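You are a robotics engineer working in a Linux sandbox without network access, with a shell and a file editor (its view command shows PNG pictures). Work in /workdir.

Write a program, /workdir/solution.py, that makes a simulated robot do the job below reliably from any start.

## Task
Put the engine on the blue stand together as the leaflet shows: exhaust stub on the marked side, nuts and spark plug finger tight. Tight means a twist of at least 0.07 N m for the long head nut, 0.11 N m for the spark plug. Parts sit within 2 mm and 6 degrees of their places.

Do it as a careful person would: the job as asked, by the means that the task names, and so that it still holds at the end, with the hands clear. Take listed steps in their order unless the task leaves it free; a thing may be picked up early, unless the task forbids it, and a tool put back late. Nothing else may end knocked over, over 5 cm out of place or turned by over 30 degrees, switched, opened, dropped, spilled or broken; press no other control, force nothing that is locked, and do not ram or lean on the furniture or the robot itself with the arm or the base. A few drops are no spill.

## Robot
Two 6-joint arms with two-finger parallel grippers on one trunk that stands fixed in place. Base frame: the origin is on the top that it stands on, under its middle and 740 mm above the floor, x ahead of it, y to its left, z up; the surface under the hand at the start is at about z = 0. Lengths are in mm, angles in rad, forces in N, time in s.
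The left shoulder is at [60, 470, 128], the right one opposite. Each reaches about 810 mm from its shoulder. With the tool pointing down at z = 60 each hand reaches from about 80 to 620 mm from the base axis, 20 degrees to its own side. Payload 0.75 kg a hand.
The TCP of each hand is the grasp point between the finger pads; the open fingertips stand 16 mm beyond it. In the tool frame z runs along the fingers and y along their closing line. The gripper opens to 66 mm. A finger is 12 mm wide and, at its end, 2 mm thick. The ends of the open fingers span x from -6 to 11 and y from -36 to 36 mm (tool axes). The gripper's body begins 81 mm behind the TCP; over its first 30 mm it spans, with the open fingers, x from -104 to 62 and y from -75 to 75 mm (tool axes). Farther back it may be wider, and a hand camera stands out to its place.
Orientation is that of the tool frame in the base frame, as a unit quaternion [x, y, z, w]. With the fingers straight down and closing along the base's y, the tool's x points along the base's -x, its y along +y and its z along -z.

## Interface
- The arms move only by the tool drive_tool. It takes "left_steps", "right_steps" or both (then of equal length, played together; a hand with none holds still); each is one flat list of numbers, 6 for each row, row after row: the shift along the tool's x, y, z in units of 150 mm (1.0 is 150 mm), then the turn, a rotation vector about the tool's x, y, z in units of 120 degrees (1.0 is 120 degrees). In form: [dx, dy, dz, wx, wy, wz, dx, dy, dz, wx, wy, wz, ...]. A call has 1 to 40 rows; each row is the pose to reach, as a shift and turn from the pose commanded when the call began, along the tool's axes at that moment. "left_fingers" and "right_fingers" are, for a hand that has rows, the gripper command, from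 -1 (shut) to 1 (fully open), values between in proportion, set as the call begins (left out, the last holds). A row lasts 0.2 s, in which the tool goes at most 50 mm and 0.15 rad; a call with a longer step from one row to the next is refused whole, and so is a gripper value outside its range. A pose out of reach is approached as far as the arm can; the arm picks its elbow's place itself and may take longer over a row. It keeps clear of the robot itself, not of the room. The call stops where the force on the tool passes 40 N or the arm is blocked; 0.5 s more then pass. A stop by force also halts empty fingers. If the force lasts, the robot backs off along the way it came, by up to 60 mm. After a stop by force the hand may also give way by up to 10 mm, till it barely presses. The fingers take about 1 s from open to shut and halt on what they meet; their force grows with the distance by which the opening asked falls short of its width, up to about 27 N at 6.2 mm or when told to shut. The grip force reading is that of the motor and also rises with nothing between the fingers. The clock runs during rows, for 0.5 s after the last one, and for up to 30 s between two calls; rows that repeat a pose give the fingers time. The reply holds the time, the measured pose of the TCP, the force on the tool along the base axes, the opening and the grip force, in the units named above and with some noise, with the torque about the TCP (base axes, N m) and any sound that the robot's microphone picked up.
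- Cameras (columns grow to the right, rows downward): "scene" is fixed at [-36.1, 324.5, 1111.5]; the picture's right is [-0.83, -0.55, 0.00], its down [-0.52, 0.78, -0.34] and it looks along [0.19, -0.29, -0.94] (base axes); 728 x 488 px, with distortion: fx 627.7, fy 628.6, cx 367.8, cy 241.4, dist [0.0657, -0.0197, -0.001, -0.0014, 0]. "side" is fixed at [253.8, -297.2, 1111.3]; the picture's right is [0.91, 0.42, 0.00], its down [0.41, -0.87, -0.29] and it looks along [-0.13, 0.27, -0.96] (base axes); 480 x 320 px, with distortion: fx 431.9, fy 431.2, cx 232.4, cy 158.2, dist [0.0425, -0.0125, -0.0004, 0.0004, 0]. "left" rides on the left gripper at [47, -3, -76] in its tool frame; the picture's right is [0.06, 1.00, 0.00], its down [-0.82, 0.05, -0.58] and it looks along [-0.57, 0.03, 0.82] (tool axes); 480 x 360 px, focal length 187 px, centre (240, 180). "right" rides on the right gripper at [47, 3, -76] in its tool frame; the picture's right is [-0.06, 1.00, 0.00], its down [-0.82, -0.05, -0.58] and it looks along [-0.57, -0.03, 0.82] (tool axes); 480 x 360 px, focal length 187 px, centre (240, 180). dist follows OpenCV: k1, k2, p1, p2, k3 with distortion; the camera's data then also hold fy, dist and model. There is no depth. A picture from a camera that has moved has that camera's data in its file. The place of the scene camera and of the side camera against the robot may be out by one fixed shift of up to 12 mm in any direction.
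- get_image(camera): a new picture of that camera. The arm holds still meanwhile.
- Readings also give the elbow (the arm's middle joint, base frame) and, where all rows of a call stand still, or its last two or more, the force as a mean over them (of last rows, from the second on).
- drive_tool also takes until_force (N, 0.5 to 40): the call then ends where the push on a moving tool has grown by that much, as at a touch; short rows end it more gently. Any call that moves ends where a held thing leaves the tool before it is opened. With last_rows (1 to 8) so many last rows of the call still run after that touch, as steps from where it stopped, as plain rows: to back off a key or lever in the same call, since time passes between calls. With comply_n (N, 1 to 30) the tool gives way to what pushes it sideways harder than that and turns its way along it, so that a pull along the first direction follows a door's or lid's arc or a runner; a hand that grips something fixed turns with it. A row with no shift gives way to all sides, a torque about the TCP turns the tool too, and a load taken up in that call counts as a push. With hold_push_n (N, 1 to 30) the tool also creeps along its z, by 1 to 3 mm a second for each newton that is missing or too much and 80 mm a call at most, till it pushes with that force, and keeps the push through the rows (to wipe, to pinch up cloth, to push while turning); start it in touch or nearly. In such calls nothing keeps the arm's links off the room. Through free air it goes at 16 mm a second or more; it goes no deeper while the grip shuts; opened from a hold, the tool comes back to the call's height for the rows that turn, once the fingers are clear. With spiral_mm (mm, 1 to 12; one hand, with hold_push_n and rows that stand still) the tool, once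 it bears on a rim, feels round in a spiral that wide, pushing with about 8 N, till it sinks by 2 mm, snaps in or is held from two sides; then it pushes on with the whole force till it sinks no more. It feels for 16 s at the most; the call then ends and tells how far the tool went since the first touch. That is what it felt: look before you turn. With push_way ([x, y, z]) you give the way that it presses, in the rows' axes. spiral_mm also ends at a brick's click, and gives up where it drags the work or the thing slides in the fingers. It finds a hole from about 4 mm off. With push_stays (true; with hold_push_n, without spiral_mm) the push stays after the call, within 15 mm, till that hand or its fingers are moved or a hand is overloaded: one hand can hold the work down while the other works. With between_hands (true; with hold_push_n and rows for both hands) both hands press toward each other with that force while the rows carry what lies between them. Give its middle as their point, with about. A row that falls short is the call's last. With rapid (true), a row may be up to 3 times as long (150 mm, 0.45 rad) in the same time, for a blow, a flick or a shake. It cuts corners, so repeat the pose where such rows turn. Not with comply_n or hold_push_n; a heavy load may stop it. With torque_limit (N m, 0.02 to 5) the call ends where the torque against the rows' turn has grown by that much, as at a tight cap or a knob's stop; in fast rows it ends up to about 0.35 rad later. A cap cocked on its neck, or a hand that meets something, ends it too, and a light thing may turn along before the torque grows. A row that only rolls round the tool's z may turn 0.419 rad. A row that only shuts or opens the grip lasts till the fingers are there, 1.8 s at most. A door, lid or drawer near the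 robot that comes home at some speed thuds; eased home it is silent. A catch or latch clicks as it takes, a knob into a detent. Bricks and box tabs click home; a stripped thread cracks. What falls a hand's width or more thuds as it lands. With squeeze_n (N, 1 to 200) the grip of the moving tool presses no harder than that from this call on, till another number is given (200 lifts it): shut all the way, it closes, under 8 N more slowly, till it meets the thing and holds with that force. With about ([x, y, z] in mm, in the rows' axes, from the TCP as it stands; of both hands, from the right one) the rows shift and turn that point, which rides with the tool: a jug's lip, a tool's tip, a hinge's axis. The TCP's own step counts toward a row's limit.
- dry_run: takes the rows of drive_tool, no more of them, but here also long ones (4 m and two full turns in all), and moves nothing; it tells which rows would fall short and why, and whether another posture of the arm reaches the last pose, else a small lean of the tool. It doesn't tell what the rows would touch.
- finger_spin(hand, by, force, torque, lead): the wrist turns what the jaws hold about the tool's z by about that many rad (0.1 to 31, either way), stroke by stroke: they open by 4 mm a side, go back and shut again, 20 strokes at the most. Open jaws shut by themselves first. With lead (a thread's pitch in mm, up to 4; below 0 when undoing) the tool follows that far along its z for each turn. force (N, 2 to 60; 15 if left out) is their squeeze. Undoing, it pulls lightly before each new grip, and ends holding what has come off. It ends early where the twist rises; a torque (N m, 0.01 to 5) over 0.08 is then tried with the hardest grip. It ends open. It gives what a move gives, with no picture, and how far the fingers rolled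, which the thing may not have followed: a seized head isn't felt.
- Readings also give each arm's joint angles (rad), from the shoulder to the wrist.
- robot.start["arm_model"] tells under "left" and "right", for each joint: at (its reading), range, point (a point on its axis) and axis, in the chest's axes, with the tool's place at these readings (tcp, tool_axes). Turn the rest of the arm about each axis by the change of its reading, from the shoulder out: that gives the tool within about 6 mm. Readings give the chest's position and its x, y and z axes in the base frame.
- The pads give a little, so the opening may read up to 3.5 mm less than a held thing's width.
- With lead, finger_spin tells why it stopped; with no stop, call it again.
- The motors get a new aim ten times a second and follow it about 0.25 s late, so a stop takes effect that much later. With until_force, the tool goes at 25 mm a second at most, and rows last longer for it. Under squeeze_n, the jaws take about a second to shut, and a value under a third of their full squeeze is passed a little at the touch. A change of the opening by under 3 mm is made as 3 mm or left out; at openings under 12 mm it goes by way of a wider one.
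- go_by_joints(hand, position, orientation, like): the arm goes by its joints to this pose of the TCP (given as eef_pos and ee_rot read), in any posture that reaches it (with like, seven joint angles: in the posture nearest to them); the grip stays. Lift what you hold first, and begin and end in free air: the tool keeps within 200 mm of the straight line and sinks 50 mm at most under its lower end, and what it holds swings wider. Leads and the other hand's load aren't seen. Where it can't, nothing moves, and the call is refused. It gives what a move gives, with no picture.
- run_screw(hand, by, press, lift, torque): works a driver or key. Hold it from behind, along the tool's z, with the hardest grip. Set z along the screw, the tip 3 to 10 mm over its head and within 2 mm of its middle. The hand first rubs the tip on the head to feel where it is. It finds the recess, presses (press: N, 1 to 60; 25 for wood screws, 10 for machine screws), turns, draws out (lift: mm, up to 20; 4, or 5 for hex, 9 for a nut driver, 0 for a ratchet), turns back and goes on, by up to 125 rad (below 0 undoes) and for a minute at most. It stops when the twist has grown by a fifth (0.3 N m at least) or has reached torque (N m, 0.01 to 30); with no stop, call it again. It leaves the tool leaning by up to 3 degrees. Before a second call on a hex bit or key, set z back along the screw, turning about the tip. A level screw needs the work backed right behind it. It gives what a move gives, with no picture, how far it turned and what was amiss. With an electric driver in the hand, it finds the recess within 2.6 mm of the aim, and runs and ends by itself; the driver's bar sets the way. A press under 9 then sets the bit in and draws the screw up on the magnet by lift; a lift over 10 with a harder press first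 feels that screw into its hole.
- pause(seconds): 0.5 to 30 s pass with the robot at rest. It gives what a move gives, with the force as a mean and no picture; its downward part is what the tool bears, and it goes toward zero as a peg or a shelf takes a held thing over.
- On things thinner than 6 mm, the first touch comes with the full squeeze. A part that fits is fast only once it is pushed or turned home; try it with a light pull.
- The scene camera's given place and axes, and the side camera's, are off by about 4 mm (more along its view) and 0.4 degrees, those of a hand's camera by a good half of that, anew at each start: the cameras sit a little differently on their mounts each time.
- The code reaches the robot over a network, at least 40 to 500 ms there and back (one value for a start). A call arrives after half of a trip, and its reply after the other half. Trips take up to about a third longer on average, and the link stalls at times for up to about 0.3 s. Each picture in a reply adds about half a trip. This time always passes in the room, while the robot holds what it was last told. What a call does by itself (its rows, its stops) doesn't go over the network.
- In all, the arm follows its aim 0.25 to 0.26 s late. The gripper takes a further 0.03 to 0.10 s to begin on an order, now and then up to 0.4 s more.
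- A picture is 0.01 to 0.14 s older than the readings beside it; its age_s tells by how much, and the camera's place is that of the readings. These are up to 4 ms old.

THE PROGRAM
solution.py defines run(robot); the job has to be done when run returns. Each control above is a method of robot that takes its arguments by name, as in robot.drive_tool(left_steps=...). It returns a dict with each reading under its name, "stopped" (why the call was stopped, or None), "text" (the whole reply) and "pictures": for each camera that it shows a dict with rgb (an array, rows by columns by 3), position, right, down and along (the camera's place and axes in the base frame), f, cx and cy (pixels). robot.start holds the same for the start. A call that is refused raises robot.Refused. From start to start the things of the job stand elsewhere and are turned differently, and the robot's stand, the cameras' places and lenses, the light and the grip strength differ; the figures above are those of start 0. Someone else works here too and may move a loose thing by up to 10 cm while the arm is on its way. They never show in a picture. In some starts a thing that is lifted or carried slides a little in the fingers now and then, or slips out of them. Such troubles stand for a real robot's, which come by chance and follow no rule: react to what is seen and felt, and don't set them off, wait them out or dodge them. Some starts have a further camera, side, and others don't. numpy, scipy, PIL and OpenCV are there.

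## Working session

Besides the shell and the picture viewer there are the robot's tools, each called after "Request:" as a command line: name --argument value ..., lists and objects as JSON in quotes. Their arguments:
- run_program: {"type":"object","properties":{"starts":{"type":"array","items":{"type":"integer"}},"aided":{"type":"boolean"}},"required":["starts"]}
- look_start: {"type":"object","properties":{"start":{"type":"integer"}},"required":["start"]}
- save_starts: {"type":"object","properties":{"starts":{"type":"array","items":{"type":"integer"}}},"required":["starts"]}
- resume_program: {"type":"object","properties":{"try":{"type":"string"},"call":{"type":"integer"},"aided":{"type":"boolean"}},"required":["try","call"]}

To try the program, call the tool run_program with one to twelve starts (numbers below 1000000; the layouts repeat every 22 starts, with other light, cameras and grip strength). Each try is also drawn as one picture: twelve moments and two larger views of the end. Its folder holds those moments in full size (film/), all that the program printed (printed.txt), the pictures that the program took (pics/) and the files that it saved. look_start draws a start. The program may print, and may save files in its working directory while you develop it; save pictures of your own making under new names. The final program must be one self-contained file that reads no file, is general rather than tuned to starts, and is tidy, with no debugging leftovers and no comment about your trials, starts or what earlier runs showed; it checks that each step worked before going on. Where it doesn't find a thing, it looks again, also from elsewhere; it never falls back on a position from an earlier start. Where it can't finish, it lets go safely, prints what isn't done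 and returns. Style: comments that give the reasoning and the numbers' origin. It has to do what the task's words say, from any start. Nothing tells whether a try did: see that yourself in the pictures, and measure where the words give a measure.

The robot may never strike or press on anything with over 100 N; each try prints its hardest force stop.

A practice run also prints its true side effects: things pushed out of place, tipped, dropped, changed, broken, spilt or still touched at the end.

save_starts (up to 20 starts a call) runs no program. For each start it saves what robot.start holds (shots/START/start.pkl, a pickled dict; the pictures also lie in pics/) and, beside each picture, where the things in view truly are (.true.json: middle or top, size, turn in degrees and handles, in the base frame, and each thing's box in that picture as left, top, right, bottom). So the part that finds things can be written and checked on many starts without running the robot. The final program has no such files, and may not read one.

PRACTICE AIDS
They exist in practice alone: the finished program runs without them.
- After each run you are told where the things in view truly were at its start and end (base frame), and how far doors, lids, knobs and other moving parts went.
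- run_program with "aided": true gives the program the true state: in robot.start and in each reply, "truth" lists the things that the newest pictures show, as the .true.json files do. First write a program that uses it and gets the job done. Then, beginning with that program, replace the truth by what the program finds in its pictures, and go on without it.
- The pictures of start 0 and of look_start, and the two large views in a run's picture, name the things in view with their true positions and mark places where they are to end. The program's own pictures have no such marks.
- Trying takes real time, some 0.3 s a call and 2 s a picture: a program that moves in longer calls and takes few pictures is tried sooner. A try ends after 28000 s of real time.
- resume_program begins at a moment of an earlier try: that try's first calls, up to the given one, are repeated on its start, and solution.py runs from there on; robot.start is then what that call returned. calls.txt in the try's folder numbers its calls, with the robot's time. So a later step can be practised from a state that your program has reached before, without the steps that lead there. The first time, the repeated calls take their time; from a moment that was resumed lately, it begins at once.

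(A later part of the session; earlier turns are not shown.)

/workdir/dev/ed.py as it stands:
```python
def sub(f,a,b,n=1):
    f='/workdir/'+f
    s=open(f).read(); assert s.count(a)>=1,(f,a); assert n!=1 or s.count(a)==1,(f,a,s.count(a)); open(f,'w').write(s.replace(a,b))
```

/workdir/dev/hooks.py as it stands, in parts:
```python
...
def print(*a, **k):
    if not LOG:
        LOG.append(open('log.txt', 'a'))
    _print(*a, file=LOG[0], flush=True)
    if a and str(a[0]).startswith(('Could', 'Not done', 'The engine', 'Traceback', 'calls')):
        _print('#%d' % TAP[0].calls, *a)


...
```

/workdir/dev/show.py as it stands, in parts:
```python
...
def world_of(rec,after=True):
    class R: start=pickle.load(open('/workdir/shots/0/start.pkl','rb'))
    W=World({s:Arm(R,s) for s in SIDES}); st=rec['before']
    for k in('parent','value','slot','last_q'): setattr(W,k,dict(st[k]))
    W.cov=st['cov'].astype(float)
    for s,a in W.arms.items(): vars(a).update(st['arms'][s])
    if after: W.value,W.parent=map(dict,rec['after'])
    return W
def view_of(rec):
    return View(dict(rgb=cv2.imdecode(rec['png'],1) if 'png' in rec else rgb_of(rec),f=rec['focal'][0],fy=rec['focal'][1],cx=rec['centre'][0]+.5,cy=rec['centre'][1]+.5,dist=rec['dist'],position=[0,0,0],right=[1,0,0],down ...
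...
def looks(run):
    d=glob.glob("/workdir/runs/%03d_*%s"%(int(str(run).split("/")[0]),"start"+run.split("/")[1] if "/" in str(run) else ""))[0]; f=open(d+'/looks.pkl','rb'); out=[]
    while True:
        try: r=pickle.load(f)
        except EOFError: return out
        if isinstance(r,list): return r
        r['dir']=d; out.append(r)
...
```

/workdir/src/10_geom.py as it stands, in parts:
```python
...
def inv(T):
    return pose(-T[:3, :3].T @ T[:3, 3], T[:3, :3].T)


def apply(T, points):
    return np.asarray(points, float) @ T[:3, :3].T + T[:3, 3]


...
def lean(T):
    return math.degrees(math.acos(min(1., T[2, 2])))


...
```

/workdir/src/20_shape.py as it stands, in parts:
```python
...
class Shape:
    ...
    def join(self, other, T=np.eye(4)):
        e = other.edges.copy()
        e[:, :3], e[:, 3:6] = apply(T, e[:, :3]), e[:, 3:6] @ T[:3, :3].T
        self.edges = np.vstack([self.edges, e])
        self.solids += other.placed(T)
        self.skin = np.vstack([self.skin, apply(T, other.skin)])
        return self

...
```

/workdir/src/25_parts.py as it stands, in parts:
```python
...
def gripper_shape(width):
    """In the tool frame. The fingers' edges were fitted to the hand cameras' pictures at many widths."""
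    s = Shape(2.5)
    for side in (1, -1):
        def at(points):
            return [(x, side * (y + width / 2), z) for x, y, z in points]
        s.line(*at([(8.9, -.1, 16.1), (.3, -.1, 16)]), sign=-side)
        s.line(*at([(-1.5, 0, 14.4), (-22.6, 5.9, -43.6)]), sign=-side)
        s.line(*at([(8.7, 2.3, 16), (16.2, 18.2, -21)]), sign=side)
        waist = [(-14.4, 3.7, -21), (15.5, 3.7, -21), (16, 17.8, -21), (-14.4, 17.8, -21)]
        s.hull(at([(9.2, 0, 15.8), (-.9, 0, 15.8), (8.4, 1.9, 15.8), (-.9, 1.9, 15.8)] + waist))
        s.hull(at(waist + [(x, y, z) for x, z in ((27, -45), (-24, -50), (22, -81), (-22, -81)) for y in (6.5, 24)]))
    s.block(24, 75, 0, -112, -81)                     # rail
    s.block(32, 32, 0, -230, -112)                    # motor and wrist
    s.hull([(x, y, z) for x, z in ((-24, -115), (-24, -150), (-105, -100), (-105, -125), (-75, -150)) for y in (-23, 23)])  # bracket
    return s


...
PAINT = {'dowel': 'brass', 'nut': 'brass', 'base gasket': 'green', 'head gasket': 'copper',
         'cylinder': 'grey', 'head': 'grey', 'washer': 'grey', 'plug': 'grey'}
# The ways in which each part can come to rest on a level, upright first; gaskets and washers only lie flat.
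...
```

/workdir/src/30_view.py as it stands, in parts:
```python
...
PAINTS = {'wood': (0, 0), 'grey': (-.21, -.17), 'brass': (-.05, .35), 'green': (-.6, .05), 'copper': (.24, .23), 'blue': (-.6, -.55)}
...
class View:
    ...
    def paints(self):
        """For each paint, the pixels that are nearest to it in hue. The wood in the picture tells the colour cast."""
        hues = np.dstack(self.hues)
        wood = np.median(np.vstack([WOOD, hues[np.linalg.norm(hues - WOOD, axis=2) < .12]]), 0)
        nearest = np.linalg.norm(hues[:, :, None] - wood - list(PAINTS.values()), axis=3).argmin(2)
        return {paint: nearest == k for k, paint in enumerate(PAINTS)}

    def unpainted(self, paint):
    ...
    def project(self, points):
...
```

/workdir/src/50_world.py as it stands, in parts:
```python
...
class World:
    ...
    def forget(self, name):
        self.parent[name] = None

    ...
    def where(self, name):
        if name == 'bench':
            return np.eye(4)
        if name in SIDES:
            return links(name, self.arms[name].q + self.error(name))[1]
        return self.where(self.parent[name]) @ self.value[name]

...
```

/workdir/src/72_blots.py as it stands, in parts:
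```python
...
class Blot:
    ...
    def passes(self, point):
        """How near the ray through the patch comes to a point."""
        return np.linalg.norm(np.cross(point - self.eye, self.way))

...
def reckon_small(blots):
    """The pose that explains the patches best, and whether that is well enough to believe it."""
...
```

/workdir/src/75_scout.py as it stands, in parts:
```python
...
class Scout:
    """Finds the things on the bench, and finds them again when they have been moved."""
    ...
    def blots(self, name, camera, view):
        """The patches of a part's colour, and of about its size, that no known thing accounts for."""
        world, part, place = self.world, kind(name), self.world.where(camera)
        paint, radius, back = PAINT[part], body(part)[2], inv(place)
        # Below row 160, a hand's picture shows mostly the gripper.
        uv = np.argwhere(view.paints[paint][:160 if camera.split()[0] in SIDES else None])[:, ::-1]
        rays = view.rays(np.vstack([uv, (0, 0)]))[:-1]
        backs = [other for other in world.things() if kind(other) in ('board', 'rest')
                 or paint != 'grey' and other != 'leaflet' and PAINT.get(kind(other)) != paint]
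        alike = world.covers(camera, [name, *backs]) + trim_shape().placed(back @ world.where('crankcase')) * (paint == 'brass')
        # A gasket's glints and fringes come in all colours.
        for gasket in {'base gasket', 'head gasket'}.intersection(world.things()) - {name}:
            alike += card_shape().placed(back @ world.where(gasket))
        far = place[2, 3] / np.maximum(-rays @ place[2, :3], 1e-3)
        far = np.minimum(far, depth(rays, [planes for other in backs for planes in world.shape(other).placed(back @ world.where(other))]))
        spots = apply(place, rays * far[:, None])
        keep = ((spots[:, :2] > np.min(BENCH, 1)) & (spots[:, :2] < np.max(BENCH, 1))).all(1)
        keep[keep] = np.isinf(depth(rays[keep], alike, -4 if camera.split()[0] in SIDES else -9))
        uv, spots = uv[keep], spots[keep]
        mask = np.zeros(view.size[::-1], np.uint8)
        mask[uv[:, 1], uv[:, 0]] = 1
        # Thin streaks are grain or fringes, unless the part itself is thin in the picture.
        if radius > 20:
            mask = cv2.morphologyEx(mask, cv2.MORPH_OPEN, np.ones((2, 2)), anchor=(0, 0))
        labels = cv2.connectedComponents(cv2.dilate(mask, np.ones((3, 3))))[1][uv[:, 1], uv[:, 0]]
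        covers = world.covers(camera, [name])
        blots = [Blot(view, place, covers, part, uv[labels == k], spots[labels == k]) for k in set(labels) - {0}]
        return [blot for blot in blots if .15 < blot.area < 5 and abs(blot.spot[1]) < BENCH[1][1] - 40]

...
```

View /workdir/v/a.png

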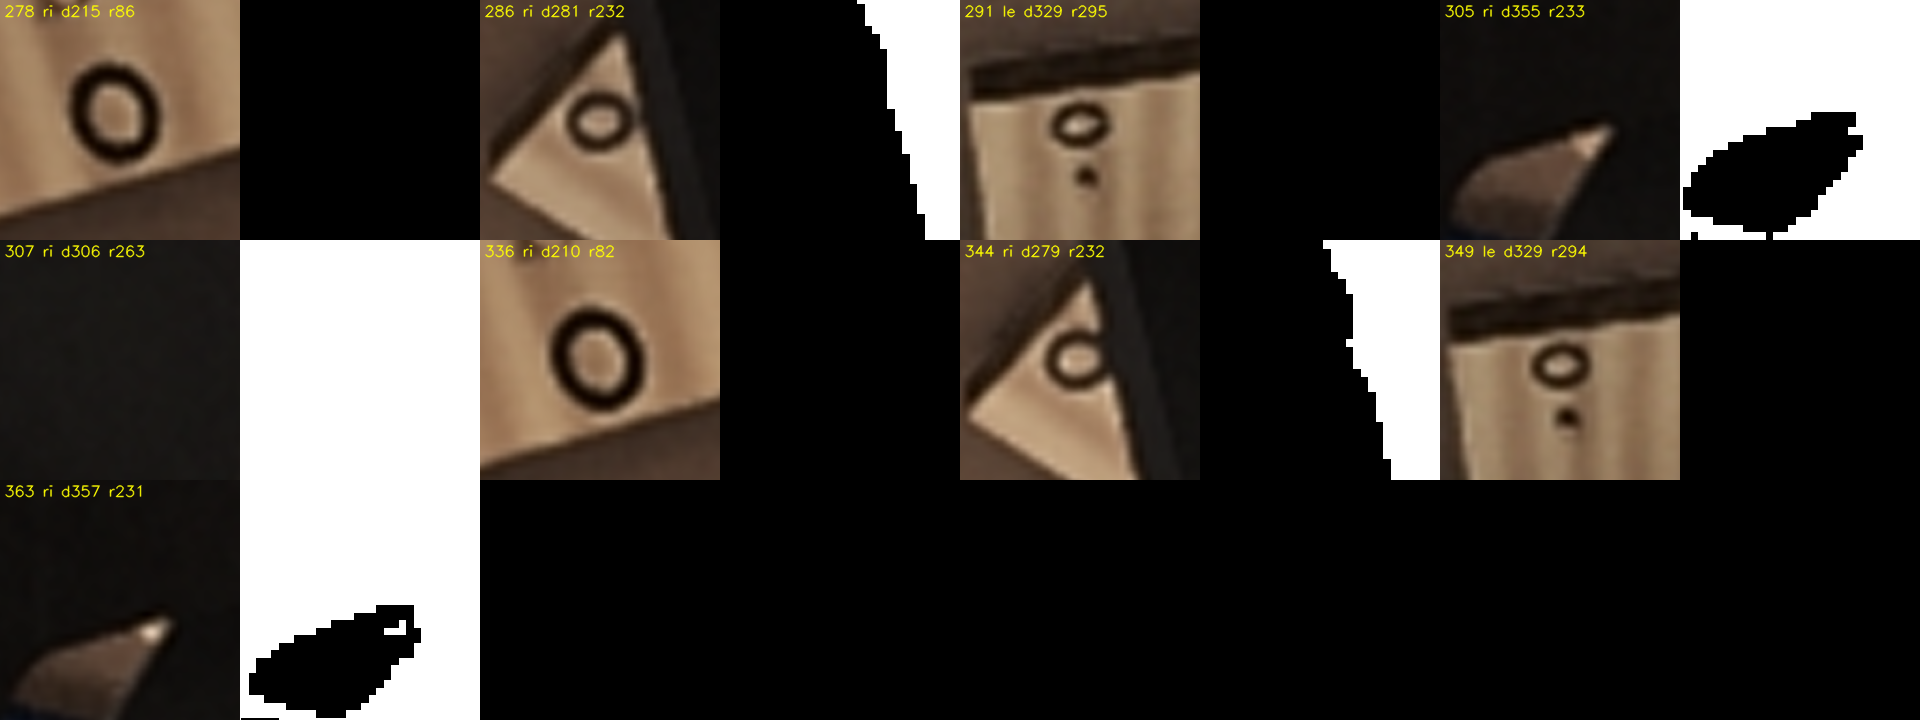

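```bash
cd /workdir; cat > /tmp/e3.py <<'E'
from ed import sub
sub('src/30_view.py', """        return {paint: nearest == k for k, paint in enumerate(PAINTS)}
""", """        paints, level = {paint: nearest == k for k, paint in enumerate(PAINTS)}, self.image.mean(2)
        # A thin black thing takes on the hue of what lies round it, but is far darker.
        return {**paints, 'black': paints['grey'] | (level < .5 * cv2.morphologyEx(level, cv2.MORPH_CLOSE, np.ones((9, 9))))}
""")
sub('src/25_parts.py', "'washer': 'grey', 'plug': 'grey'}", "'washer': 'black', 'plug': 'grey'}")
sub('src/75_scout.py', "or paint != 'grey' and other != 'leaflet'", "or paint not in ('grey', 'black') and other != 'leaflet'")
sub('src/25_parts.py', "((-24, -115), (-24, -150), (-105, -100), (-105, -125), (-75, -150))", "((-24, -115), (-24, -150), (-103, -100), (-114, -126), (-75, -150))")
E
PYTHONPATH=dev python3 /tmp/e3.py; cat > dev/c4.py <<'E'
from show import *
import sys,types
run,name,lo,hi=sys.argv[1],sys.argv[2],int(sys.argv[3]),int(sys.argv[4]); P=np.array(eval(sys.argv[5]),float)
L=looks(run); good=[]
for rec in L:
    if lo<rec['call']<hi:
        W=world_of(rec); v=view_of(rec); c=rec['camera']; W.forget(name)
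        S=types.SimpleNamespace(world=W)
        B=Scout.blots(S,name,c,v); u=v.project(apply(inv(W.where(c)),P[None]))[0]
        print(rec['call'],c[:5],'uv',u.round(),' '.join('%s(%.0f,%.0f,%.0f|%.1f)'%('*'*(b.passes(P)<10),*b.spot,b.area) for b in B))
        good+=[b for b in B if b.passes(P)<10]
for k in range(0,len(good),2):
    T,s=reckon_small(good[k:k+2]); print(T[:3,3].round(1),lean(T),s)
E
cd dev; python3 c4.py 36/318 'washer 3' 273 365 '(277,-134,13)' | cut -c1-260
```

```text
Traceback (most recent call last):
  File "/workdir/dev/c4.py", line 10, in <module>
    print(rec['call'],c[:5],'uv',u.round(),' '.join('%s(%.0f,%.0f,%.0f|%.1f)'%('*'*(b.passes(P)<10),*b.spot,b.area) for b in B))
                                           ~~~~~~~~^^^^^^^^^^^^^^^^^^^^^^^^^^^^^^^^^^^^^^^^^^^^^^^^^^^^^^^^^^^^^^^^^^^^^^^^^^^^
  File "/workdir/dev/c4.py", line 10, in <genexpr>
    print(rec['call'],c[:5],'uv',u.round(),' '.join('%s(%.0f,%.0f,%.0f|%.1f)'%('*'*(b.passes(P)<10),*b.spot,b.area) for b in B))
                                                                               ~~~^^~~~~~~~~~~~~~~~
TypeError: can't multiply sequence by non-int of type 'numpy.bool'
```

```bash
cd /workdir/dev; sed -i "s/'\*'\*(b.passes(P)<10)/'*'*int(b.passes(P)<10)/" c4.py; python3 c4.py 36/318 'washer 3' 273 365 '(277,-134,13)' | cut -c1-260
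```

```text
278 right uv [195.  86.] *(278,-136,10|1.1)
280 right uv [ 238. -115.] (374,-224,0|2.6)
282 right uv [ -45. -179.] 
284 right uv [ 86. -92.] 
286 right uv [271. 232.] 
291 left  uv [271. 295.] (441,137,0|0.2)
293 left  uv [573.  86.] 
295 left  uv [ 949. -121.] (59,200,0|1.9) (-1,318,14|3.1) (47,209,15|2.1) (-8,213,13|3.3)
300 right uv [-13485. -39959.] (3,-54,0|0.2) (47,204,14|2.4) (54,297,15|1.3) (-9,208,13|1.9)
302 right uv [   712. -45128.] 
305 right uv [158. 233.] 
307 right uv [179. 263.] 
309 right uv [ 297. -168.] (7,-53,0|0.2)
313 left  uv [256.  79.] (333,-168,4|0.2) (273,-212,18|0.2) (192,-246,20|0.2)
315 left  uv [329.  78.] (285,-128,1|0.3) *(278,-136,10|1.0) (338,-171,2|0.3) (304,-173,18|0.2) (274,-212,18|0.3)
317 left  uv [ 487. -207.] (-10,198,15|0.8) (-45,186,0|0.6)
321 right uv [315. 154.] (326,-298,0|2.9)
323 right uv [ -100. -1104.] (2,166,6|2.1) (-39,194,0|0.3) (47,207,14|1.5) (-9,212,12|2.0) (54,303,16|0.4) (-0,319,14|1.3)
327 left  uv [334. 101.] (49,25,0|0.2) (306,-174,18|0.2) (274,-212,18|0.2)
336 right uv [196.  82.] (274,-213,16|0.2) *(278,-135,11|1.1)
338 right uv [ 239. -114.] (378,-235,0|1.4) (365,-193,0|1.1)
340 right uv [ -56. -175.] 
342 right uv [ 88. -85.] 
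344 right uv [273. 232.] 
349 left  uv [274. 294.] 
351 left  uv [578.  84.] 
353 left  uv [ 915. -106.] (59,202,0|1.7) (-1,318,14|3.2) (47,208,15|2.1) (-8,213,13|3.3)
358 right uv [-13113. -40034.] (47,206,15|2.3) (54,295,16|1.1) (-9,209,13|1.7)
360 right uv [   821. -45072.] 
363 right uv [158. 231.] 
   reckon agreed 0.84 edges 0.95
[ 277.1 -135.2   10.4] 0.0 True
   reckon agreed 0.87 edges 0.95
[ 277.6 -134.5   10.2] 0.0 True
```

```bash
cd /workdir; for s in 314 326 327 329 318; do echo "=== $s"; grep -n "left the tool\|^Could\|^plan\|inspect\|swing\|replan\|confirm.*\]\|   spot" runs/036_start$s/log.txt | grep -v "plan washer\|plan nut.*crankcase\|plan dowel\|confirm washer" | awk 'NR>6' | sed 's/np.float64//g' | cut -c1-170 | head -42; done
```

```text
=== 314
156:plan base gasket left crankcase [0. 0. 0.] lean 0 drop 84.8 merit 1.82 slant 25 25 (0, 28.05, 0.75)
188:   #100 drive_tool: {} stopped in row 16 (left hand): the held thing left the tool; the commanded pose is now the measured one | heard: thud
190:Could not put on a base gasket: the base gasket is not where it was.
209:   inspect base gasket [121.73 269.51   0.  ] 3 True (array([126.05, 268.64,   2.14]), 3.237651527274662)
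212:plan base gasket left crankcase [0. 0. 0.] lean 0 drop 58.8 merit 2.29 slant 4 5 (0, 28.05, 0.75)
223:Could not put on a base gasket: the base gasket is not where it was.
244:   inspect base gasket [122.59 269.96   0.  ] 3 True (array([125.71, 269.51,   1.72]), 2.524760004730945)
247:plan base gasket left crankcase [0. 0. 0.] lean 0 drop 60.8 merit 2.33 slant 1 0 (0, 28.05, 0.75)
262:   #150 drive_tool: {} stopped in row 14 (left hand): the held thing left the tool; the commanded pose is now the measured one | 
264:Could not put on a base gasket: the base gasket is not where it was.
278:   confirm base gasket crankcase [(0.6831065273305232)] [196.13  19.01 127.28]
282:   confirm base gasket crankcase [(0.6831065273305232), (0.5639425536317498)] [195.96  18.92 127.61]
288:plan cylinder left crankcase [ 0.    0.   -9.75] lean 0 drop 0.0 merit 3.44 slant 20 20 (0, 33, 78)
361:Could not put on a cylinder: the cylinder is not where it was.
375:   confirm cylinder crankcase [(0.6705446210095304)] [196.12  18.81 116.89]
379:   confirm cylinder crankcase [(0.6705446210095304), (0.606409813488411)] [196.25  18.85 117.52]
381:plan cylinder left crankcase [ 0.    0.   -9.75] lean 0 drop 0.0 merit 3.43 slant 21 20 (0, 33, 78)
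454:Could not put on a cylinder: the cylinder is not where it was.
468:   confirm cylinder crankcase [(0.707731225390591)] [196.    18.76 116.69]
472:   confirm cylinder crankcase [(0.707731225390591), (0.6105565192449212)] [196.2   18.82 117.45]
474:plan cylinder left crankcase [ 0.    0.   -9.75] lean 0 drop 0.0 merit 3.43 slant 21 20 (0, 33, 78)
521:plan head gasket left crankcase [ 0.    0.   68.25] lean 0 drop 10.5 merit 3.26 slant 30 30 (0, 26.25, 0.75)
580:plan head left crankcase [ 0.   0.  69.5] lean 0 drop 0.0 merit 3.88 slant 0 0 (0, 19.7, 21)
591:   #326 drive_tool: {} stopped in row 6 (left hand): the held thing left the tool; the commanded pose is now the measured one | 
593:Could not put on a head: the head is not where it was.
615:   inspect head [249.7  379.17   0.  ] 3 True (array([251.57, 374.06,  12.76]), 0.9719628509122653)
618:plan head left crankcase [ 0.   0.  69.5] lean 0 drop 0.0 merit 3.88 slant 0 0 (0, 19.7, 21)
1712:plan plug 10 right crankcase [ 0.   0.  79.5] lean 0 drop 6.2 merit 3.52 slant 15 15 (0, 0, 27)
=== 326
157:plan base gasket left crankcase [0. 0. 0.] lean 0 drop 88.8 merit 1.62 slant 30 30 (0, 28.05, 0.75)
216:plan cylinder right crankcase [ 0.    0.   -9.75] lean 0 drop 0.0 merit 3.22 slant 25 25 (0, 33, 78)
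244:replan [  1.76   0.4   -1.53   0.86 -10.84  -1.85] 0.0
245:   #130 drive_tool: {} stopped in row 5 (right hand): the held thing left the tool; the commanded pose is now the measured one | 
247:Could not put on a cylinder: the cylinder is not where it was.
267:   inspect cylinder [323.96 192.08   0.  ] 3 True (array([312.01, 194.35,  50.49]), 71.1337014323404)
270:Could not put on a cylinder: no hand reaches both the cylinder and its place.
281:Could not put on a cylinder: no hand reaches both the cylinder and its place.
292:Could not put on a cylinder: no hand reaches both the cylinder and its place.
303:Could not put on a cylinder: no hand reaches both the cylinder and its place.
314:Could not put on a cylinder: no hand reaches both the cylinder and its place.
=== 327
152:plan base gasket left crankcase [0. 0. 0.] lean 0 drop 88.8 merit 0.68 slant 30 30 (0, 28.05, 0.75)
211:plan cylinder left crankcase [ 0.    0.   -9.75] lean 0 drop 0.0 merit 2.91 slant 35 35 (0, 33, 78)
272:swing 0.7517896247941712 5.0350897424210865 31.143571484034872
273:replan [  7.18   0.39  -0.67   0.73 -64.32   0.23] 0
276:swing 0.7065652699860355 0.6442406239336602 5.222938106187421
283:Could not put on a cylinder: the cylinder is not where it was.
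303:   inspect cylinder [161.08 208.3    0.  ] 3 True (array([176.34, 187.52,  39.93]), 0.8630688069224487)
323:plan cylinder left crankcase [ 0.    0.   -9.75] lean 0 drop 0.0 merit 2.81 slant 35 35 (0, 33, 78)
340:replan [-1.64  0.73 -1.14  5.04  7.32  1.16] 0.0
379:plan head gasket left crankcase [ 0.    0.   68.25] lean 0 drop 12.5 merit 2.00 slant 45 45 (0, 26.25, 0.75)
428:plan head left crankcase [ 0.   0.  69.5] lean 0 drop 29.3 merit 0.45 slant 10 10 (0, 19.7, 21)
486:swing 0.7762842984466486 0.3673171445494182 0.46681190008958423
488:swing 0.7778785084314546 0.30635841310199724 0.2936639009176713
495:Could not put on a head: the head is not where it was.
518:   inspect head [201.55 311.15   0.  ] 3 True (array([200.11, 300.2 ,  15.19]), 1.5398477394540142)
521:plan head left crankcase [ 0.   0.  69.5] lean 0 drop 29.3 merit 0.46 slant 10 10 (0, 19.7, 21)
536:   #306 drive_tool: {} stopped in row 4 (left hand): the held thing left the tool; the commanded pose is now the measured one | 
538:Could not put on a head: the head is not where it was.
560:   inspect head [209.5  260.71   0.  ] 3 True (array([208.03, 254.27,  13.3 ]), 1.301207418863067)
563:plan head left crankcase [ 0.   0.  69.5] lean 0 drop 29.3 merit 0.46 slant 10 10 (0, 19.7, 21)
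1610:plan plug 10 right crankcase [ 0.   0.  79.5] lean 0 drop 6.5 merit 2.82 slant 55 55 (0, 0, 27)
1634:replan [-2.25  0.1  -3.75  0.18 -1.62  0.42] 6.5
=== 329
7:   spot head side camera 0.33 [ 21. 227.   0.] -160
8:   spot head left camera 0.76 [234. 295.  11.] -112
9:   spot leaflet left camera 0.71 [484. 223.   0.] -102
154:plan base gasket left crankcase [0. 0. 0.] lean 0 drop 90.8 merit 1.48 slant 35 35 (0, 28.05, 0.75)
213:plan cylinder left crankcase [ 0.    0.   -9.75] lean 0 drop 0.0 merit 3.45 slant 15 15 (0, 33, 78)
260:plan head gasket left crankcase [ 0.    0.   68.25] lean 0 drop 10.5 merit 3.21 slant 30 30 (0, 26.25, 0.75)
309:plan head left crankcase [ 0.   0.  69.5] lean 0 drop 0.0 merit 3.92 slant 0 0 (0, 19.7, 21)
759:   #396 drive_tool: {} stopped in row 5 (right hand): the held thing left the tool; the commanded pose is now the measured one | 
761:Could not put on a nut: the nut is not where it was.
786:   inspect nut 9 [ 313.25 -310.49   11.38] 3 True (array([ 308.6 , -311.82,   16.78]), 90.0)
1373:plan plug 10 right crankcase [ 0.   0.  79.5] lean 0 drop 6.2 merit 3.49 slant 20 20 (0, 0, 27)
=== 318
181:plan base gasket left crankcase [0. 0. 0.] lean 0 drop 88.8 merit 1.60 slant 30 30 (0, 28.05, 0.75)
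240:plan cylinder left crankcase [ 0.    0.   -9.75] lean 0 drop 0.0 merit 3.42 slant 20 20 (0, 33, 78)
287:plan head gasket left crankcase [ 0.    0.   68.25] lean 0 drop 12.5 merit 3.03 slant 35 35 (0, 26.25, 0.75)
336:plan head left crankcase [ 0.   0.  69.5] lean 0 drop 0.0 merit 3.83 slant 0 0 (0, 19.7, 21)
351:   #190 drive_tool: {} stopped in row 20 (left hand): the held thing left the tool; the commanded pose is now the measured one | heard: thud
353:Could not put on a head: the head is not where it was.
375:   inspect head [288.19 150.35   0.  ] 3 True (array([281.37, 146.77,  14.39]), 4.1887942473285396)
378:plan head left crankcase [ 0.   0.  69.5] lean 0 drop 0.0 merit 3.85 slant 0 0 (0, 19.7, 21)
502:   #270 drive_tool: {} stopped in row 9 (right hand): the held thing left the tool; the commanded pose is now the measured one | heard: thud
504:Could not put on a washer: the washer is not where it was.
609:Could not find the washer: the washer is not where it was.
715:Could not find the washer: the washer is not where it was.
821:Could not find the washer: the washer is not where it was.
```

View /workdir/runs/036_start326/film.png

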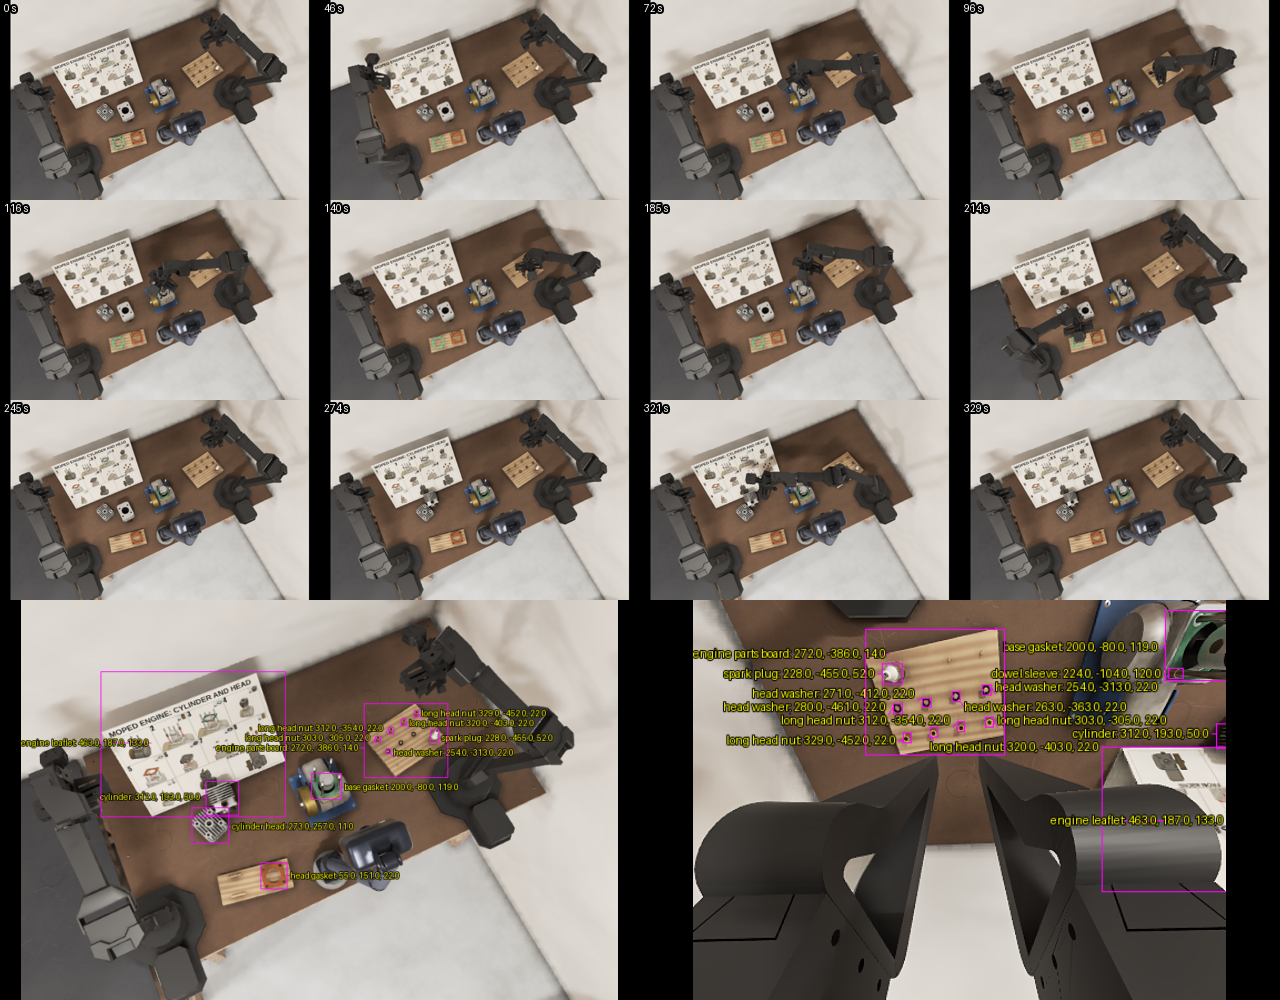

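```bash
cd /workdir; sed -n 211,283p runs/036_start327/log.txt | cut -c1-200 | grep -v "see l crankcase"; sed -n 428,495p runs/036_start327/log.txt | cut -c1-200 | grep -v "see l crankcase\|see l cylinder"
```

```text
plan cylinder left crankcase [ 0.    0.   -9.75] lean 0 drop 0.0 merit 2.91 slant 35 35 (0, 33, 78)
   #109 t236 l fingers 38.0 -> 37.5 force 0.0 moved [-1.2  0.8 -0.5]
   #111 t244 l n35 by [ 77.41 -13.21  33.6 ] miss [-1.21  0.51 -1.8 ] dq [-0.26 -0.04  0.47  1.01 -0.15 -1.43] F [-1.5  1.3 -0.4]
   #112 see l cylinder 0.94 moved [ 1.14 -1.01  0.19 -0.04 -0.04  0.22]
   #113 t248 l n7 by [  0.05  -0.33 -63.12] miss [-0.45  1.23 -0.98] dq [-0.18  0.03  0.05 -0.1   0.38 -0.04] F [ 1.  -0.3  2.1]
   #114 see l cylinder 0.91 moved [-0.06  0.65  0.07 -0.02 -0.03  0.22]
   #115 t251 l n8 by [  1.48  -4.31 -19.88] miss [-0.38 -0.59  0.28] dq [ 0.06 -0.06  0.15  0.82 -0.25 -0.65] F [ 1.2 -0.2  1.9]
   #116 see l cylinder 0.83 moved [ 0.2   0.35  0.22 -0.04 -0.03  0.01]
take miss [0.49 0.8  0.11]
   #117 t254 l fingers 0.0 -> 29.7 force 25.2 moved [-2.1 -0.5 -0.4]
   #118 see l cylinder 0.81 moved [-0.11 -0.73  0.2   0.16 -0.05 -1.02]
   #119 t257 l n5 by [ 0.26 -0.91 40.21] miss [-3.06  2.51 -4.81] dq [ 0.26  0.35  0.23 -0.81  0.64  0.67] F [ 1.1  0.  -7.4]
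   #120 see l cylinder 0.17 moved [0. 0. 0. 0. 0. 0.]
   #121 t264 l n13 by [ -16.99 -225.78  204.59] miss [-1.01 -0.42 -3.59] dq [ 0.18  0.3   0.04 -0.17  0.25 -0.03] F [-1.3  4.4 -7.6]
   #122 see l cylinder 0.31 moved [0. 0. 0. 0. 0. 0.]
   #123 t268 l n2 by [  1.07   0.83 -13.13] miss [ 1.83  0.57 -5.27] dq [-0.19  0.35  0.24 -0.1   0.22  0.1 ] F [ 1.4 -6.1 -1.4]
   #124 t270 l n3 by [-1.89 -0.45 -3.25] miss [2.09 0.75 1.15] dq [-0.2  -0.06 -0.13 -0.15  0.12  0.01] F [ 2.3 -2.5  1.5]
   #125 see l cylinder 0.31 moved [0. 0. 0. 0. 0. 0.]
over [2.25 0.69 5.47]
   #126 t274 l n1 by [-2.   -0.89  7.46] miss [ 1.2   0.19 -2.66] dq [-0.11  0.21  0.08 -0.07  0.12  0.1 ] F [-0.1  2.8 -4.7]
   #127 t276 l n3 by [-1.26 -0.08 -5.85] miss [2.06 0.58 1.25] dq [-0.16 -0.04 -0.18 -0.24  0.12  0.32] F [ 3.2 -4.6  1.4]
   #128 see l cylinder 0.34 moved [0. 0. 0. 0. 0. 0.]
over [2.1  0.26 5.76]
   #129 t282 l n11 by [ -2.08  -0.41 -11.82] miss [ 2.58  2.11 11.02] dq [-0.34 -0.92 -0.38 -0.01 -0.08  0.21] F [ 3.3 -1.7  3. ]
   #130 see l cylinder 0.35 moved [0. 0. 0. 0. 0. 0.]
after [2.94 0.1  4.89] [ 3.3 -1.7  3. ]
   #131 t291 l n17 by [ -2.58  -2.08 -13.5 ] miss [8.48 2.18 8.1 ] dq [-0.94 -0.57 -0.36 -0.08 -0.22  0.1 ] F [ 4.4 -1.8  3.3]
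   #132 see l cylinder 0.56 moved [ 21.05  -2.87  -0.85  -1.08 -13.51   1.67]
wiggle [  6.49 -20.93 100.52] [ 4.4 -1.8  3.3]
   #133 t299 l n17 by [-6.51 -2.25 -5.82] miss [7.41 2.65 6.92] dq [-0.93 -0.9   0.33  0.14 -0.72 -0.09] F [ 3.6 -5.8  5.5]
   #134 see l cylinder 0.65 moved [ 18.63  -2.08   0.99  -1.04 -14.7   -2.02]
wiggle [  6.2  -18.45  98.97] [ 3.6 -5.8  5.5]
   #135 t303 l n1 by [ 0.03 -0.11  9.02] miss [-0.93 -0.19 -2.42] dq [ 0.07 -0.03  0.48  0.11 -0.27 -0.07] F [-2.2  5.5 -7.5]
pull 98.97040214453467 105.57906908950473 [-2.2  5.5 -7.5]
   #136 t305 l n4 by [ -5.04  12.07 -39.58] miss [ 5.04 -0.37 30.28] dq [-0.72 -2.53 -1.76  0.51 -1.81 -0.13] F [ 3.4 -3.9 19.8]
   #137 t306 l n3 by [ -4.17  -3.05 -35.83] miss [ 4.27  3.15 35.83] dq [-0.69 -2.99 -2.07  0.39 -0.97 -0.01] F [ 2.7  1.6 24.5]
   #138 see l cylinder 0.28 moved [0. 0. 0. 0. 0. 0.]
over [ 4.93 22.09 -8.62]
   #139 t311 l n3 by [ -5.14   0.18 -30.26] miss [ 4.34  4.52 28.66] dq [-0.59 -3.83  1.02 -0.04 -2.03  0.23] F [ 1.9 -2.  12.9]
   #140 t312 l n3 by [ -3.47  -7.94 -34.21] miss [ 4.17  3.14 32.81] dq [-0.53 -1.88 -3.57 -0.04  0.19  0.17] F [ 2.1  1.6 24.3]
   #141 see l cylinder 0.26 moved [0. 0. 0. 0. 0. 0.]
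over [  5.05  23.07 -11.65]
   #142 t318 l n4 by [ -5.04   0.28 -27.26] miss [ 4.44  3.42 26.46] dq [-0.55 -3.52  0.91 -0.08 -2.08  0.17] F [ 2.9 -0.2 10.9]
   #143 t319 l n3 by [ -3.58  -6.84 -32.01] miss [ 3.88  3.94 31.71] dq [-0.59 -3.44 -0.34  0.16 -1.45  0.16] F [ 2.6  2.7 19.9]
   #144 see l cylinder 0.17 moved [0. 0. 0. 0. 0. 0.]
over [  4.46  23.83 -12.61]
   #145 t324 l n4 by [ -4.74  -0.52 -26.16] miss [ 4.04  2.92 25.66] dq [-0.51 -1.85 -2.1  -0.05 -0.23  0.19] F [ 3.7 -5.7 13.5]
   #146 t326 l n3 by [ -3.18  -6.34 -31.21] miss [ 3.78  3.94 30.51] dq [-0.55 -3.06 -0.8   0.07 -1.05  0.15] F [ 2.1  1.8 22.5]
   #147 see l cylinder 0.25 moved [0. 0. 0. 0. 0. 0.]
over [  4.37  24.33 -13.78]
swing 0.7517896247941712 5.0350897424210865 31.143571484034872
replan [  7.18   0.39  -0.67   0.73 -64.32   0.23] 0
   #149 t352 l n18 by [  15.19  201.86 -169.71] miss [-4.99 -0.26 -4.19] dq [ 0.58 -0.25  1.07  0.46 -1.19 -0.11] F [ 0.4 -0.1 -3. ]
   #150 see l left 0.57 moved [0. 0. 0. 0. 0. 0.]
swing 0.7065652699860355 0.6442406239336602 5.222938106187421
   #151 t372 l n1 by [5.58 1.33 4.97] miss [ 0.52  0.17 -1.37] dq [-0.04  0.48 -0.23 -0.1   0.31  0.27] F [ 2.1 -4.8 -5.2]
   #152 drive_tool: {'until_force': 8} stopped in row 11 (left hand): the force on the tool changed by as much as was asked; the commanded pose now lies on the row's line, as far along as the tool got
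   #152 t376 l n14 by [ -0.19   0.25 -36.13] miss [ 0.89 -0.55  8.73] dq [-0.1  -0.58 -1.01  0.01  1.68 -0.19] F [ 0.3  1.1 -3. ]
   #153 t377 l fingers 37.5 -> 37.5 force 0.0 moved [-0.5  0.9  0.4]
   #154 t379 l n2 by [ 0.54 -2.92  6.34] miss [-0.04  0.82  1.06] dq [-0.05  0.06 -0.19 -0.01  0.55  0.15] F [ 0.9 -0.4 -2.1]
   #155 t381 l n5 by [ 0.18 -0.3  39.94] miss [-0.58  0.1   0.76] dq [-0.01  0.21 -0.32  0.15  0.59  0.01] F [-0.1  0.1 -3.2]
Could not put on a cylinder: the cylinder is not where it was.
plan head left crankcase [ 0.   0.  69.5] lean 0 drop 29.3 merit 0.45 slant 10 10 (0, 19.7, 21)
   #236 t562 l fingers 37.6 -> 38.1 force 0.1 moved [ 0.4 -0.7 -1.3]
   #237 t566 l n13 by [  33.81  284.37 -128.33] miss [-2.21 -0.17 -0.77] dq [ 0.19  0.    0.1   0.43  0.09 -0.02] F [ 0.6 -0.2  1.2]
   #238 see l head 0.83 moved [-0.56 -1.11  0.23 -0.01  0.02  0.16]
   #239 t570 l n7 by [  0.37   1.28 -63.91] miss [-0.37 -0.68 -0.39] dq [-0.06  0.05  0.03  0.31 -0.25 -0.15] F [-0.1 -0.3  1.7]
   #240 see l head 0.80 moved [-0.13  0.54  0.6   0.12  0.01  0.19]
   #241 drive_tool: {'until_force': 8} stopped in row 7 (left hand): the force on the tool changed by as much as was asked; the commanded pose now lies on the row's line, as far along as the tool got 
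   #241 t573 l n9 by [  1.72   0.58 -20.9 ] miss [-1.72 -0.88  6.9 ] dq [ 0.28 -1.29 -0.59  0.8   1.77 -0.38] F [ 0.5 -0.6  1.5]
   #242 see l head 0.79 moved [0.05 0.02 0.1  0.05 0.03 0.1 ]
take miss [-0.56  1.04 -7.1 ]
   #243 t576 l n1 by [-1.06  0.13  6.88] miss [ 0.66 -0.23 -1.58] dq [-0.31  0.32  0.08  0.2  -0.51 -0.4 ] F [ 1.   0.4 -2.6]
   #244 t577 l n2 by [ 0.21 -0.02 11.96] miss [-0.11 -0.48 -1.66] dq [-0.02  0.41  0.01  0.1  -0.3  -0.29] F [ 0.1 -0.9 -2.1]
   #245 see l head 0.80 moved [ 0.02  0.17 -0.3  -0.03  0.03 -0.1 ]
   #246 drive_tool: {'until_force': 8} stopped in row 10 (left hand): the force on the tool changed by as much as was asked; the commanded pose now lies on the row's line, as far along as the tool got
   #246 t582 l n9 by [  2.06   1.41 -22.87] miss [0.04 1.09 2.27] dq [ 0.3  -0.51 -0.04 -0.58  0.73  0.35] F [ 1.3 -1.   0.5]
   #247 see l head 0.82 moved [-0.63 -0.02  0.43  0.1  -0.   -0.06]
take miss [ 0.43 -0.58 -1.84]
   #248 t585 l n1 by [-1.12  0.07  6.87] miss [-0.48  0.23  0.83] dq [-0.18 -0.24 -0.03  0.49  0.21 -0.47] F [ 1.2 -0.2 -2.4]
   #249 t586 l n2 by [ 0.22 -0.01 11.96] miss [-0.52 -0.79  0.04] dq [-0.04  0.11 -0.15  0.41  0.06 -0.82] F [-0.1  0.7 -1.9]
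   #250 see l head 0.81 moved [-0.63 -0.54  0.02 -0.01  0.04 -0.11]
   #251 t591 l n9 by [  1.2    0.71 -21.64] miss [1.2  0.39 0.34] dq [-0.14 -0.46  0.46 -0.52 -0.74  0.88] F [ 0.2 -1.9  2.2]
   #252 see l head 0.80 moved [-1.02  0.07  0.19  0.06  0.    0.17]
take miss [ 1.32  0.51 -0.03]
   #253 t594 l fingers 0.0 -> 30.9 force 24.9 moved [-0.4  1.2 -0.4]
   #254 see l head 0.80 moved [-0.28 -0.47 -0.06  0.18 -0.01  0.16]
   #255 t598 l n5 by [ 0.74 -0.05 39.88] miss [-1.44  1.45 -0.08] dq [-0.07 -0.35  0.26  0.36  0.15  0.26] F [-1.6  0.1 -4.8]
   #256 see l head 0.77 moved [ 0.07  1.15 -0.7   1.89 -0.75 -0.78]
   #258 t612 l n36 by [ -38.05 -295.44  197.38] miss [ 2.35 -1.16 -2.28] dq [-0.12  0.74 -0.9  -0.28  0.36  0.32] F [-0.6  7.2 -5.7]
   #259 see l head 0.78 moved [-0.04  0.61 -0.34  1.47 -0.16 -0.23]
   #260 t616 l n1 by [ 1.81  2.26 -2.49] miss [ 1.99  0.44 -4.21] dq [-0.09  0.03  0.8  -0.41 -0.3   0.13] F [ 3.1 -8.4  0.8]
   #261 t617 l n3 by [-1.94 -0.26 -4.34] miss [ 1.04  1.16 -3.36] dq [-0.07 -0.23  1.08 -0.23 -0.4  -0.08] F [ 1.5 -8.2  1.2]
   #262 see l head 0.77 moved [-0.03  0.11 -0.09  0.29  0.    0.01]
over [6.06 2.16 0.81]
   #263 t620 l n2 by [-0.28 -1.02 12.13] miss [ 0.58  1.32 -0.03] dq [-0.07 -0.72  1.29 -0.11 -0.67 -0.03] F [-1.1  8.1 -6.6]
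   #264 t621 l n3 by [-0.54 -1.14 -8.52] miss [ 0.34  0.74 -1.98] dq [-0.03  0.1   0.23 -0.06  0.14  0.12] F [ 2.  -8.2  0.5]
   #265 see l head 0.78 moved [-0.01  0.09 -0.04  0.3   0.03  0.01]
over [6.32 1.99 2.36]
   #266 t623 l n2 by [ 0.6  -0.6  10.61] miss [ 0.6   0.9  -1.11] dq [-0.02 -0.27  0.69 -0.22 -0.24 -0.09] F [-1.1  6.4 -7. ]
   #267 t625 l n3 by [-0.56 -0.73 -7.44] miss [ 0.56  0.73 -2.06] dq [-0.04  0.07  0.3  -0.11  0.07 -0.13] F [ 2.  -8.8  1.1]
   #268 see l head 0.77 moved [-0.   -0.03 -0.02 -0.02  0.    0.05]
over [7.58 2.27 2.35]
   #269 t627 l n2 by [-0.6  -0.9  10.58] miss [-0.3   1.2  -0.48] dq [ 0.09 -0.97  1.82 -0.3  -1.04 -0.02] F [-0.2  6.7 -5.5]
   #270 t628 l n3 by [ 0.34 -1.03 -8.07] miss [-0.54  1.03 -2.53] dq [ 0.07 -0.41  1.23 -0.11 -0.53  0.09] F [ 0.8 -8.   0.9]
   #271 see l head 0.78 moved [-0.01  0.   -0.01  0.01  0.02 -0.01]
over [6.57 2.43 1.88]
   #272 t631 l n2 by [ 0.45 -0.21 16.22] miss [-0.55  0.31 -0.22] dq [ 0.07 -0.26  0.52 -0.07 -0.25 -0.12] F [-1.3  6.5 -6. ]
swing 0.7762842984466486 0.3673171445494182 0.46681190008958423
   #275 t661 l n36 by [  36.15  287.56 -207.44] miss [-1.45 -0.36  0.54] dq [ 0.21 -0.26  0.11  0.22  0.01  0.19] F [0.6 0.1 0. ]
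swing 0.7778785084314546 0.30635841310199724 0.2936639009176713
   #277 t682 l n1 by [ 1.63  0.3  -0.53] miss [ 0.37  0.3  -0.17] dq [-0.06  0.08 -0.04 -0.08  0.06 -0.12] F [-1.9  2.2 -1.8]
   #278 drive_tool: {'until_force': 8} stopped in row 12 (left hand): the force on the tool changed by as much as was asked; the commanded pose now lies on the row's line, as far along as the tool got
   #278 t686 l n14 by [ -0.61   0.11 -37.62] miss [1.31 0.49 8.62] dq [-0.25 -1.62 -0.59  0.17  1.93 -0.36] F [-0.3 -0.1 -0.2]
   #279 t687 l fingers 37.3 -> 37.2 force 0.1 moved [-0.9  1.3  0.1]
   #280 t688 l n2 by [-0.62 -0.08  6.93] miss [-0.88  2.08  0.07] dq [ 0.01 -0.05  0.01 -0.03  0.65 -0.03] F [ 0.6  0.4 -2.9]
   #281 t690 l n5 by [ 0.6  -0.15 39.84] miss [-0.9   0.65 -0.14] dq [ 0.05  0.16 -0.13  0.13  0.48 -0.05] F [ 0.2  0.2 -2.2]
Could not put on a head: the head is not where it was.
```

```bash
cd /workdir; ls runs/036_start326/*.pkl; cat dev/hooks.py | sed -n '/def resumed/,/^def /p' | head -40; cat dev/turns.py | head -60; sed -n '/^def cylinder_shape/,/^def head_shape/p' src/25_parts.py
```

```text
runs/036_start326/calls.pkl
runs/036_start326/looks.pkl
runs/036_start326/mark_0000.pkl
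runs/036_start326/mark_0006.pkl
runs/036_start326/mark_0017.pkl
runs/036_start326/mark_0047.pkl
runs/036_start326/mark_0082.pkl
runs/036_start326/mark_0113.pkl
runs/036_start326/mark_0133.pkl
runs/036_start326/mark_0143.pkl
runs/036_start326/mark_0146.pkl
runs/036_start326/mark_0149.pkl
runs/036_start326/mark_0152.pkl
runs/036_start326/mark_0155.pkl
def resumed(robot, blob):
    import base64
    m = pickle.loads(zlib.decompress(base64.b64decode(blob)))
    TAP[0].calls = m['calls']
    robot.start = dict(m['base'], pictures=m['pictures'])
    job = Job(robot)
    restore(job.world, m['state'])
    own = m['own']
    job.calibrated, job.fitted, job.tight = own['calibrated'], {SEATS[k]: n for k, n in own['fitted'].items()}, {SEATS[k] for k in own['tight']}
    job.scout.shares, job.scout.fixed = own['shares'], own['fixed']
    w = job.world
    job.lost = own.get('lost') or {n: w.where('crankcase')[:2, 3] + 1 for n, p in w.parent.items() if p is None and kind(n) in GRIPS}
    job.homes = {n: Seat(*h) for n, h in own.get('old', {}).items()}
    for k, (part, T) in enumerate(ON_BOARD):
        job.homes.setdefault(f'{part} {k}', Seat(part, 'board', T, 30 + 7.5 * (part == 'plug'), 5 + 7.5 * (part == 'plug'), 0))
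    for s, h in job.hands.items():
        h.home = m['homes'][s]
    return job


def marked(name):
"""turns.py PART N [face] : offline chain of plans for a tumbled part"""
from plans import *
part,n=sys.argv[1],int(sys.argv[2]); rng=np.random.default_rng(1); tot=collections.Counter()
for trial in range(n):
    i=int(rng.integers(22)); job=job_of(i); W=job.world; seat=None
    for step in STEPS:
        for s in step:
            waiting=[n for n in W.things() if kind(n)==s.kind and W.parent[n]!='crankcase']
            if s.kind==part: seat=s; break
            W.put(waiting[0],'crankcase',s.place,spread(1,1)); job.fitted[s]=waiting[0]
        if seat: break
    name=waiting[0]; job.homes[name]=present_seat(W,name)
    for o in waiting[1:]: W.forget(o)
    a,b=W.where(name)[:2,3],W.where('crankcase')[:2,3]; W.forget(name); solids=stacked(W.covers('bench',SIDES)); pts,mid,rad=body(part)
    faces=RESTING.get(part,[np.eye(4)]); k=int(sys.argv[3+trial%len(sys.argv[3:])]) if sys.argv[3:] else -1
    while True:
        p=a+(b-a)*rng.uniform(0,1)+rng.normal(0,50,2); yaw=rng.uniform(0,360); rest=faces[k]@shift(*-mid)
        Ts=[upright(*p,lv-apply(rest,pts)[:,2].min(),yaw)@rest for lv in (0,12)[:1+(rad<45)]]
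        Ts=[T for T in Ts if distance(apply(shift(0,0,.7)@T,pts),solids)>0]
        if Ts and distance(np.array([[*p,z] for z in range(30,200,10)]),solids)>0: break
    W.put(name,'bench',Ts[0],spread(1,1)); line='%d %s face %d yaw %.0f:'%(i,p.round(),k,yaw); ok=False
    for hop in range(5):
        t0=time.process_time(); P=job.plan(seat)
        if P is None: line+=' NONE %.0fs'%(time.process_time()-t0); break
        line+=' | g%d'%P.grip.width+' %s %s %s lean %.0f m %.1f sl %.0f>%.0f %.0fs'%(P.hand.side[0],P.seat.base[:5],P.place[:2,3].round(),lean(P.place),P.merit,lean(W.where(name)@P.hold@DOWN),lean(P.place@P.hold@DOWN),time.process_time()-t0)
        if P.seat is seat: ok=True; break
        T=P.place
        T=fallen(part,T) if P.seat.base=="bench" else T
        W.put(name,P.seat.base,T,spread(1,1))
    tot[k,ok]+=1; print(line,flush=True)
print(tot)
def cylinder_shape():
    s = Shape(2)
    top = CYLINDER_HEIGHT
    s.outline(35, 46, 14.5, top)
    s.circle(0, 0, top, 20, sign=-1)
    for x, y in STUDS:
        s.circle(x, y, top, 4.35, sign=-1, weight=2)
        s.circle(x, y, SPIGOT, 4.35, sign=1)
    s.circle(0, 0, 0, 20, sign=1)
    # The fins repeat every 7 mm and would match at the wrong level, so only the flange is drawn below.
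    s.block(35, 46, 14.5, 33, top)
    s.outline(33, 33, 8, SPIGOT, weight=.5)
    s.block(33, 33, 8, SPIGOT, SPIGOT + 6)
    s.block(28, 28, 8, SPIGOT, 33)
    s.block(22.2, 22.2, 22.2, 0, SPIGOT)
    s.block(9.5, 9.5, 9.5, 28, 56, place=STUB)
    return s


def tumbled_shape():
    """The cylinder with all that shows of it from the side or from below: seven fins, flange, spigot and stub."""
    s, stub = Shape(2).join(cylinder_shape()), Shape(1.5)
    s.edges = s.edges[s.edges[:, 2] == CYLINDER_HEIGHT]
    for z in range(33, 76, 7):
        s.outline(35, 46, 14.5, z, sign=1, weight=.3)
    for z in range(33, 69, 7):
        s.outline(35, 46, 14.5, z + 2.7, sign=-1, weight=.3)
    s.outline(33, 33, 8, SPIGOT)
    s.outline(33, 33, 8, SPIGOT + 6.5, weight=.5)
    for x, y in STUDS:
        s.circle(x, y, SPIGOT, 4.35, sign=1, weight=2)
    s.rod(0, 0, 22.2, 1.6, SPIGOT, solid=False)
    s.circle(0, 0, 1.6, 22.2)
    s.circle(0, 0, SPIGOT, 22.2, sign=1)
    stub.rod(0, 0, 10, 34, 56, solid=False)
    stub.circle(0, 0, 56, 10)
    stub.circle(0, 0, 56, 7.1, sign=-1, weight=2)
    return s.join(stub, shift(0, 0, -1.5) @ STUB)


def stub_shape():
    """The end of the exhaust stub, which stands out from under the cylinder's fins."""
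    s = Shape(1.5)
    s.circle(0, 0, 56, 9.5)
    s.rod(0, 0, 9.5, 40, 56)
    return s


def head_shape():
```

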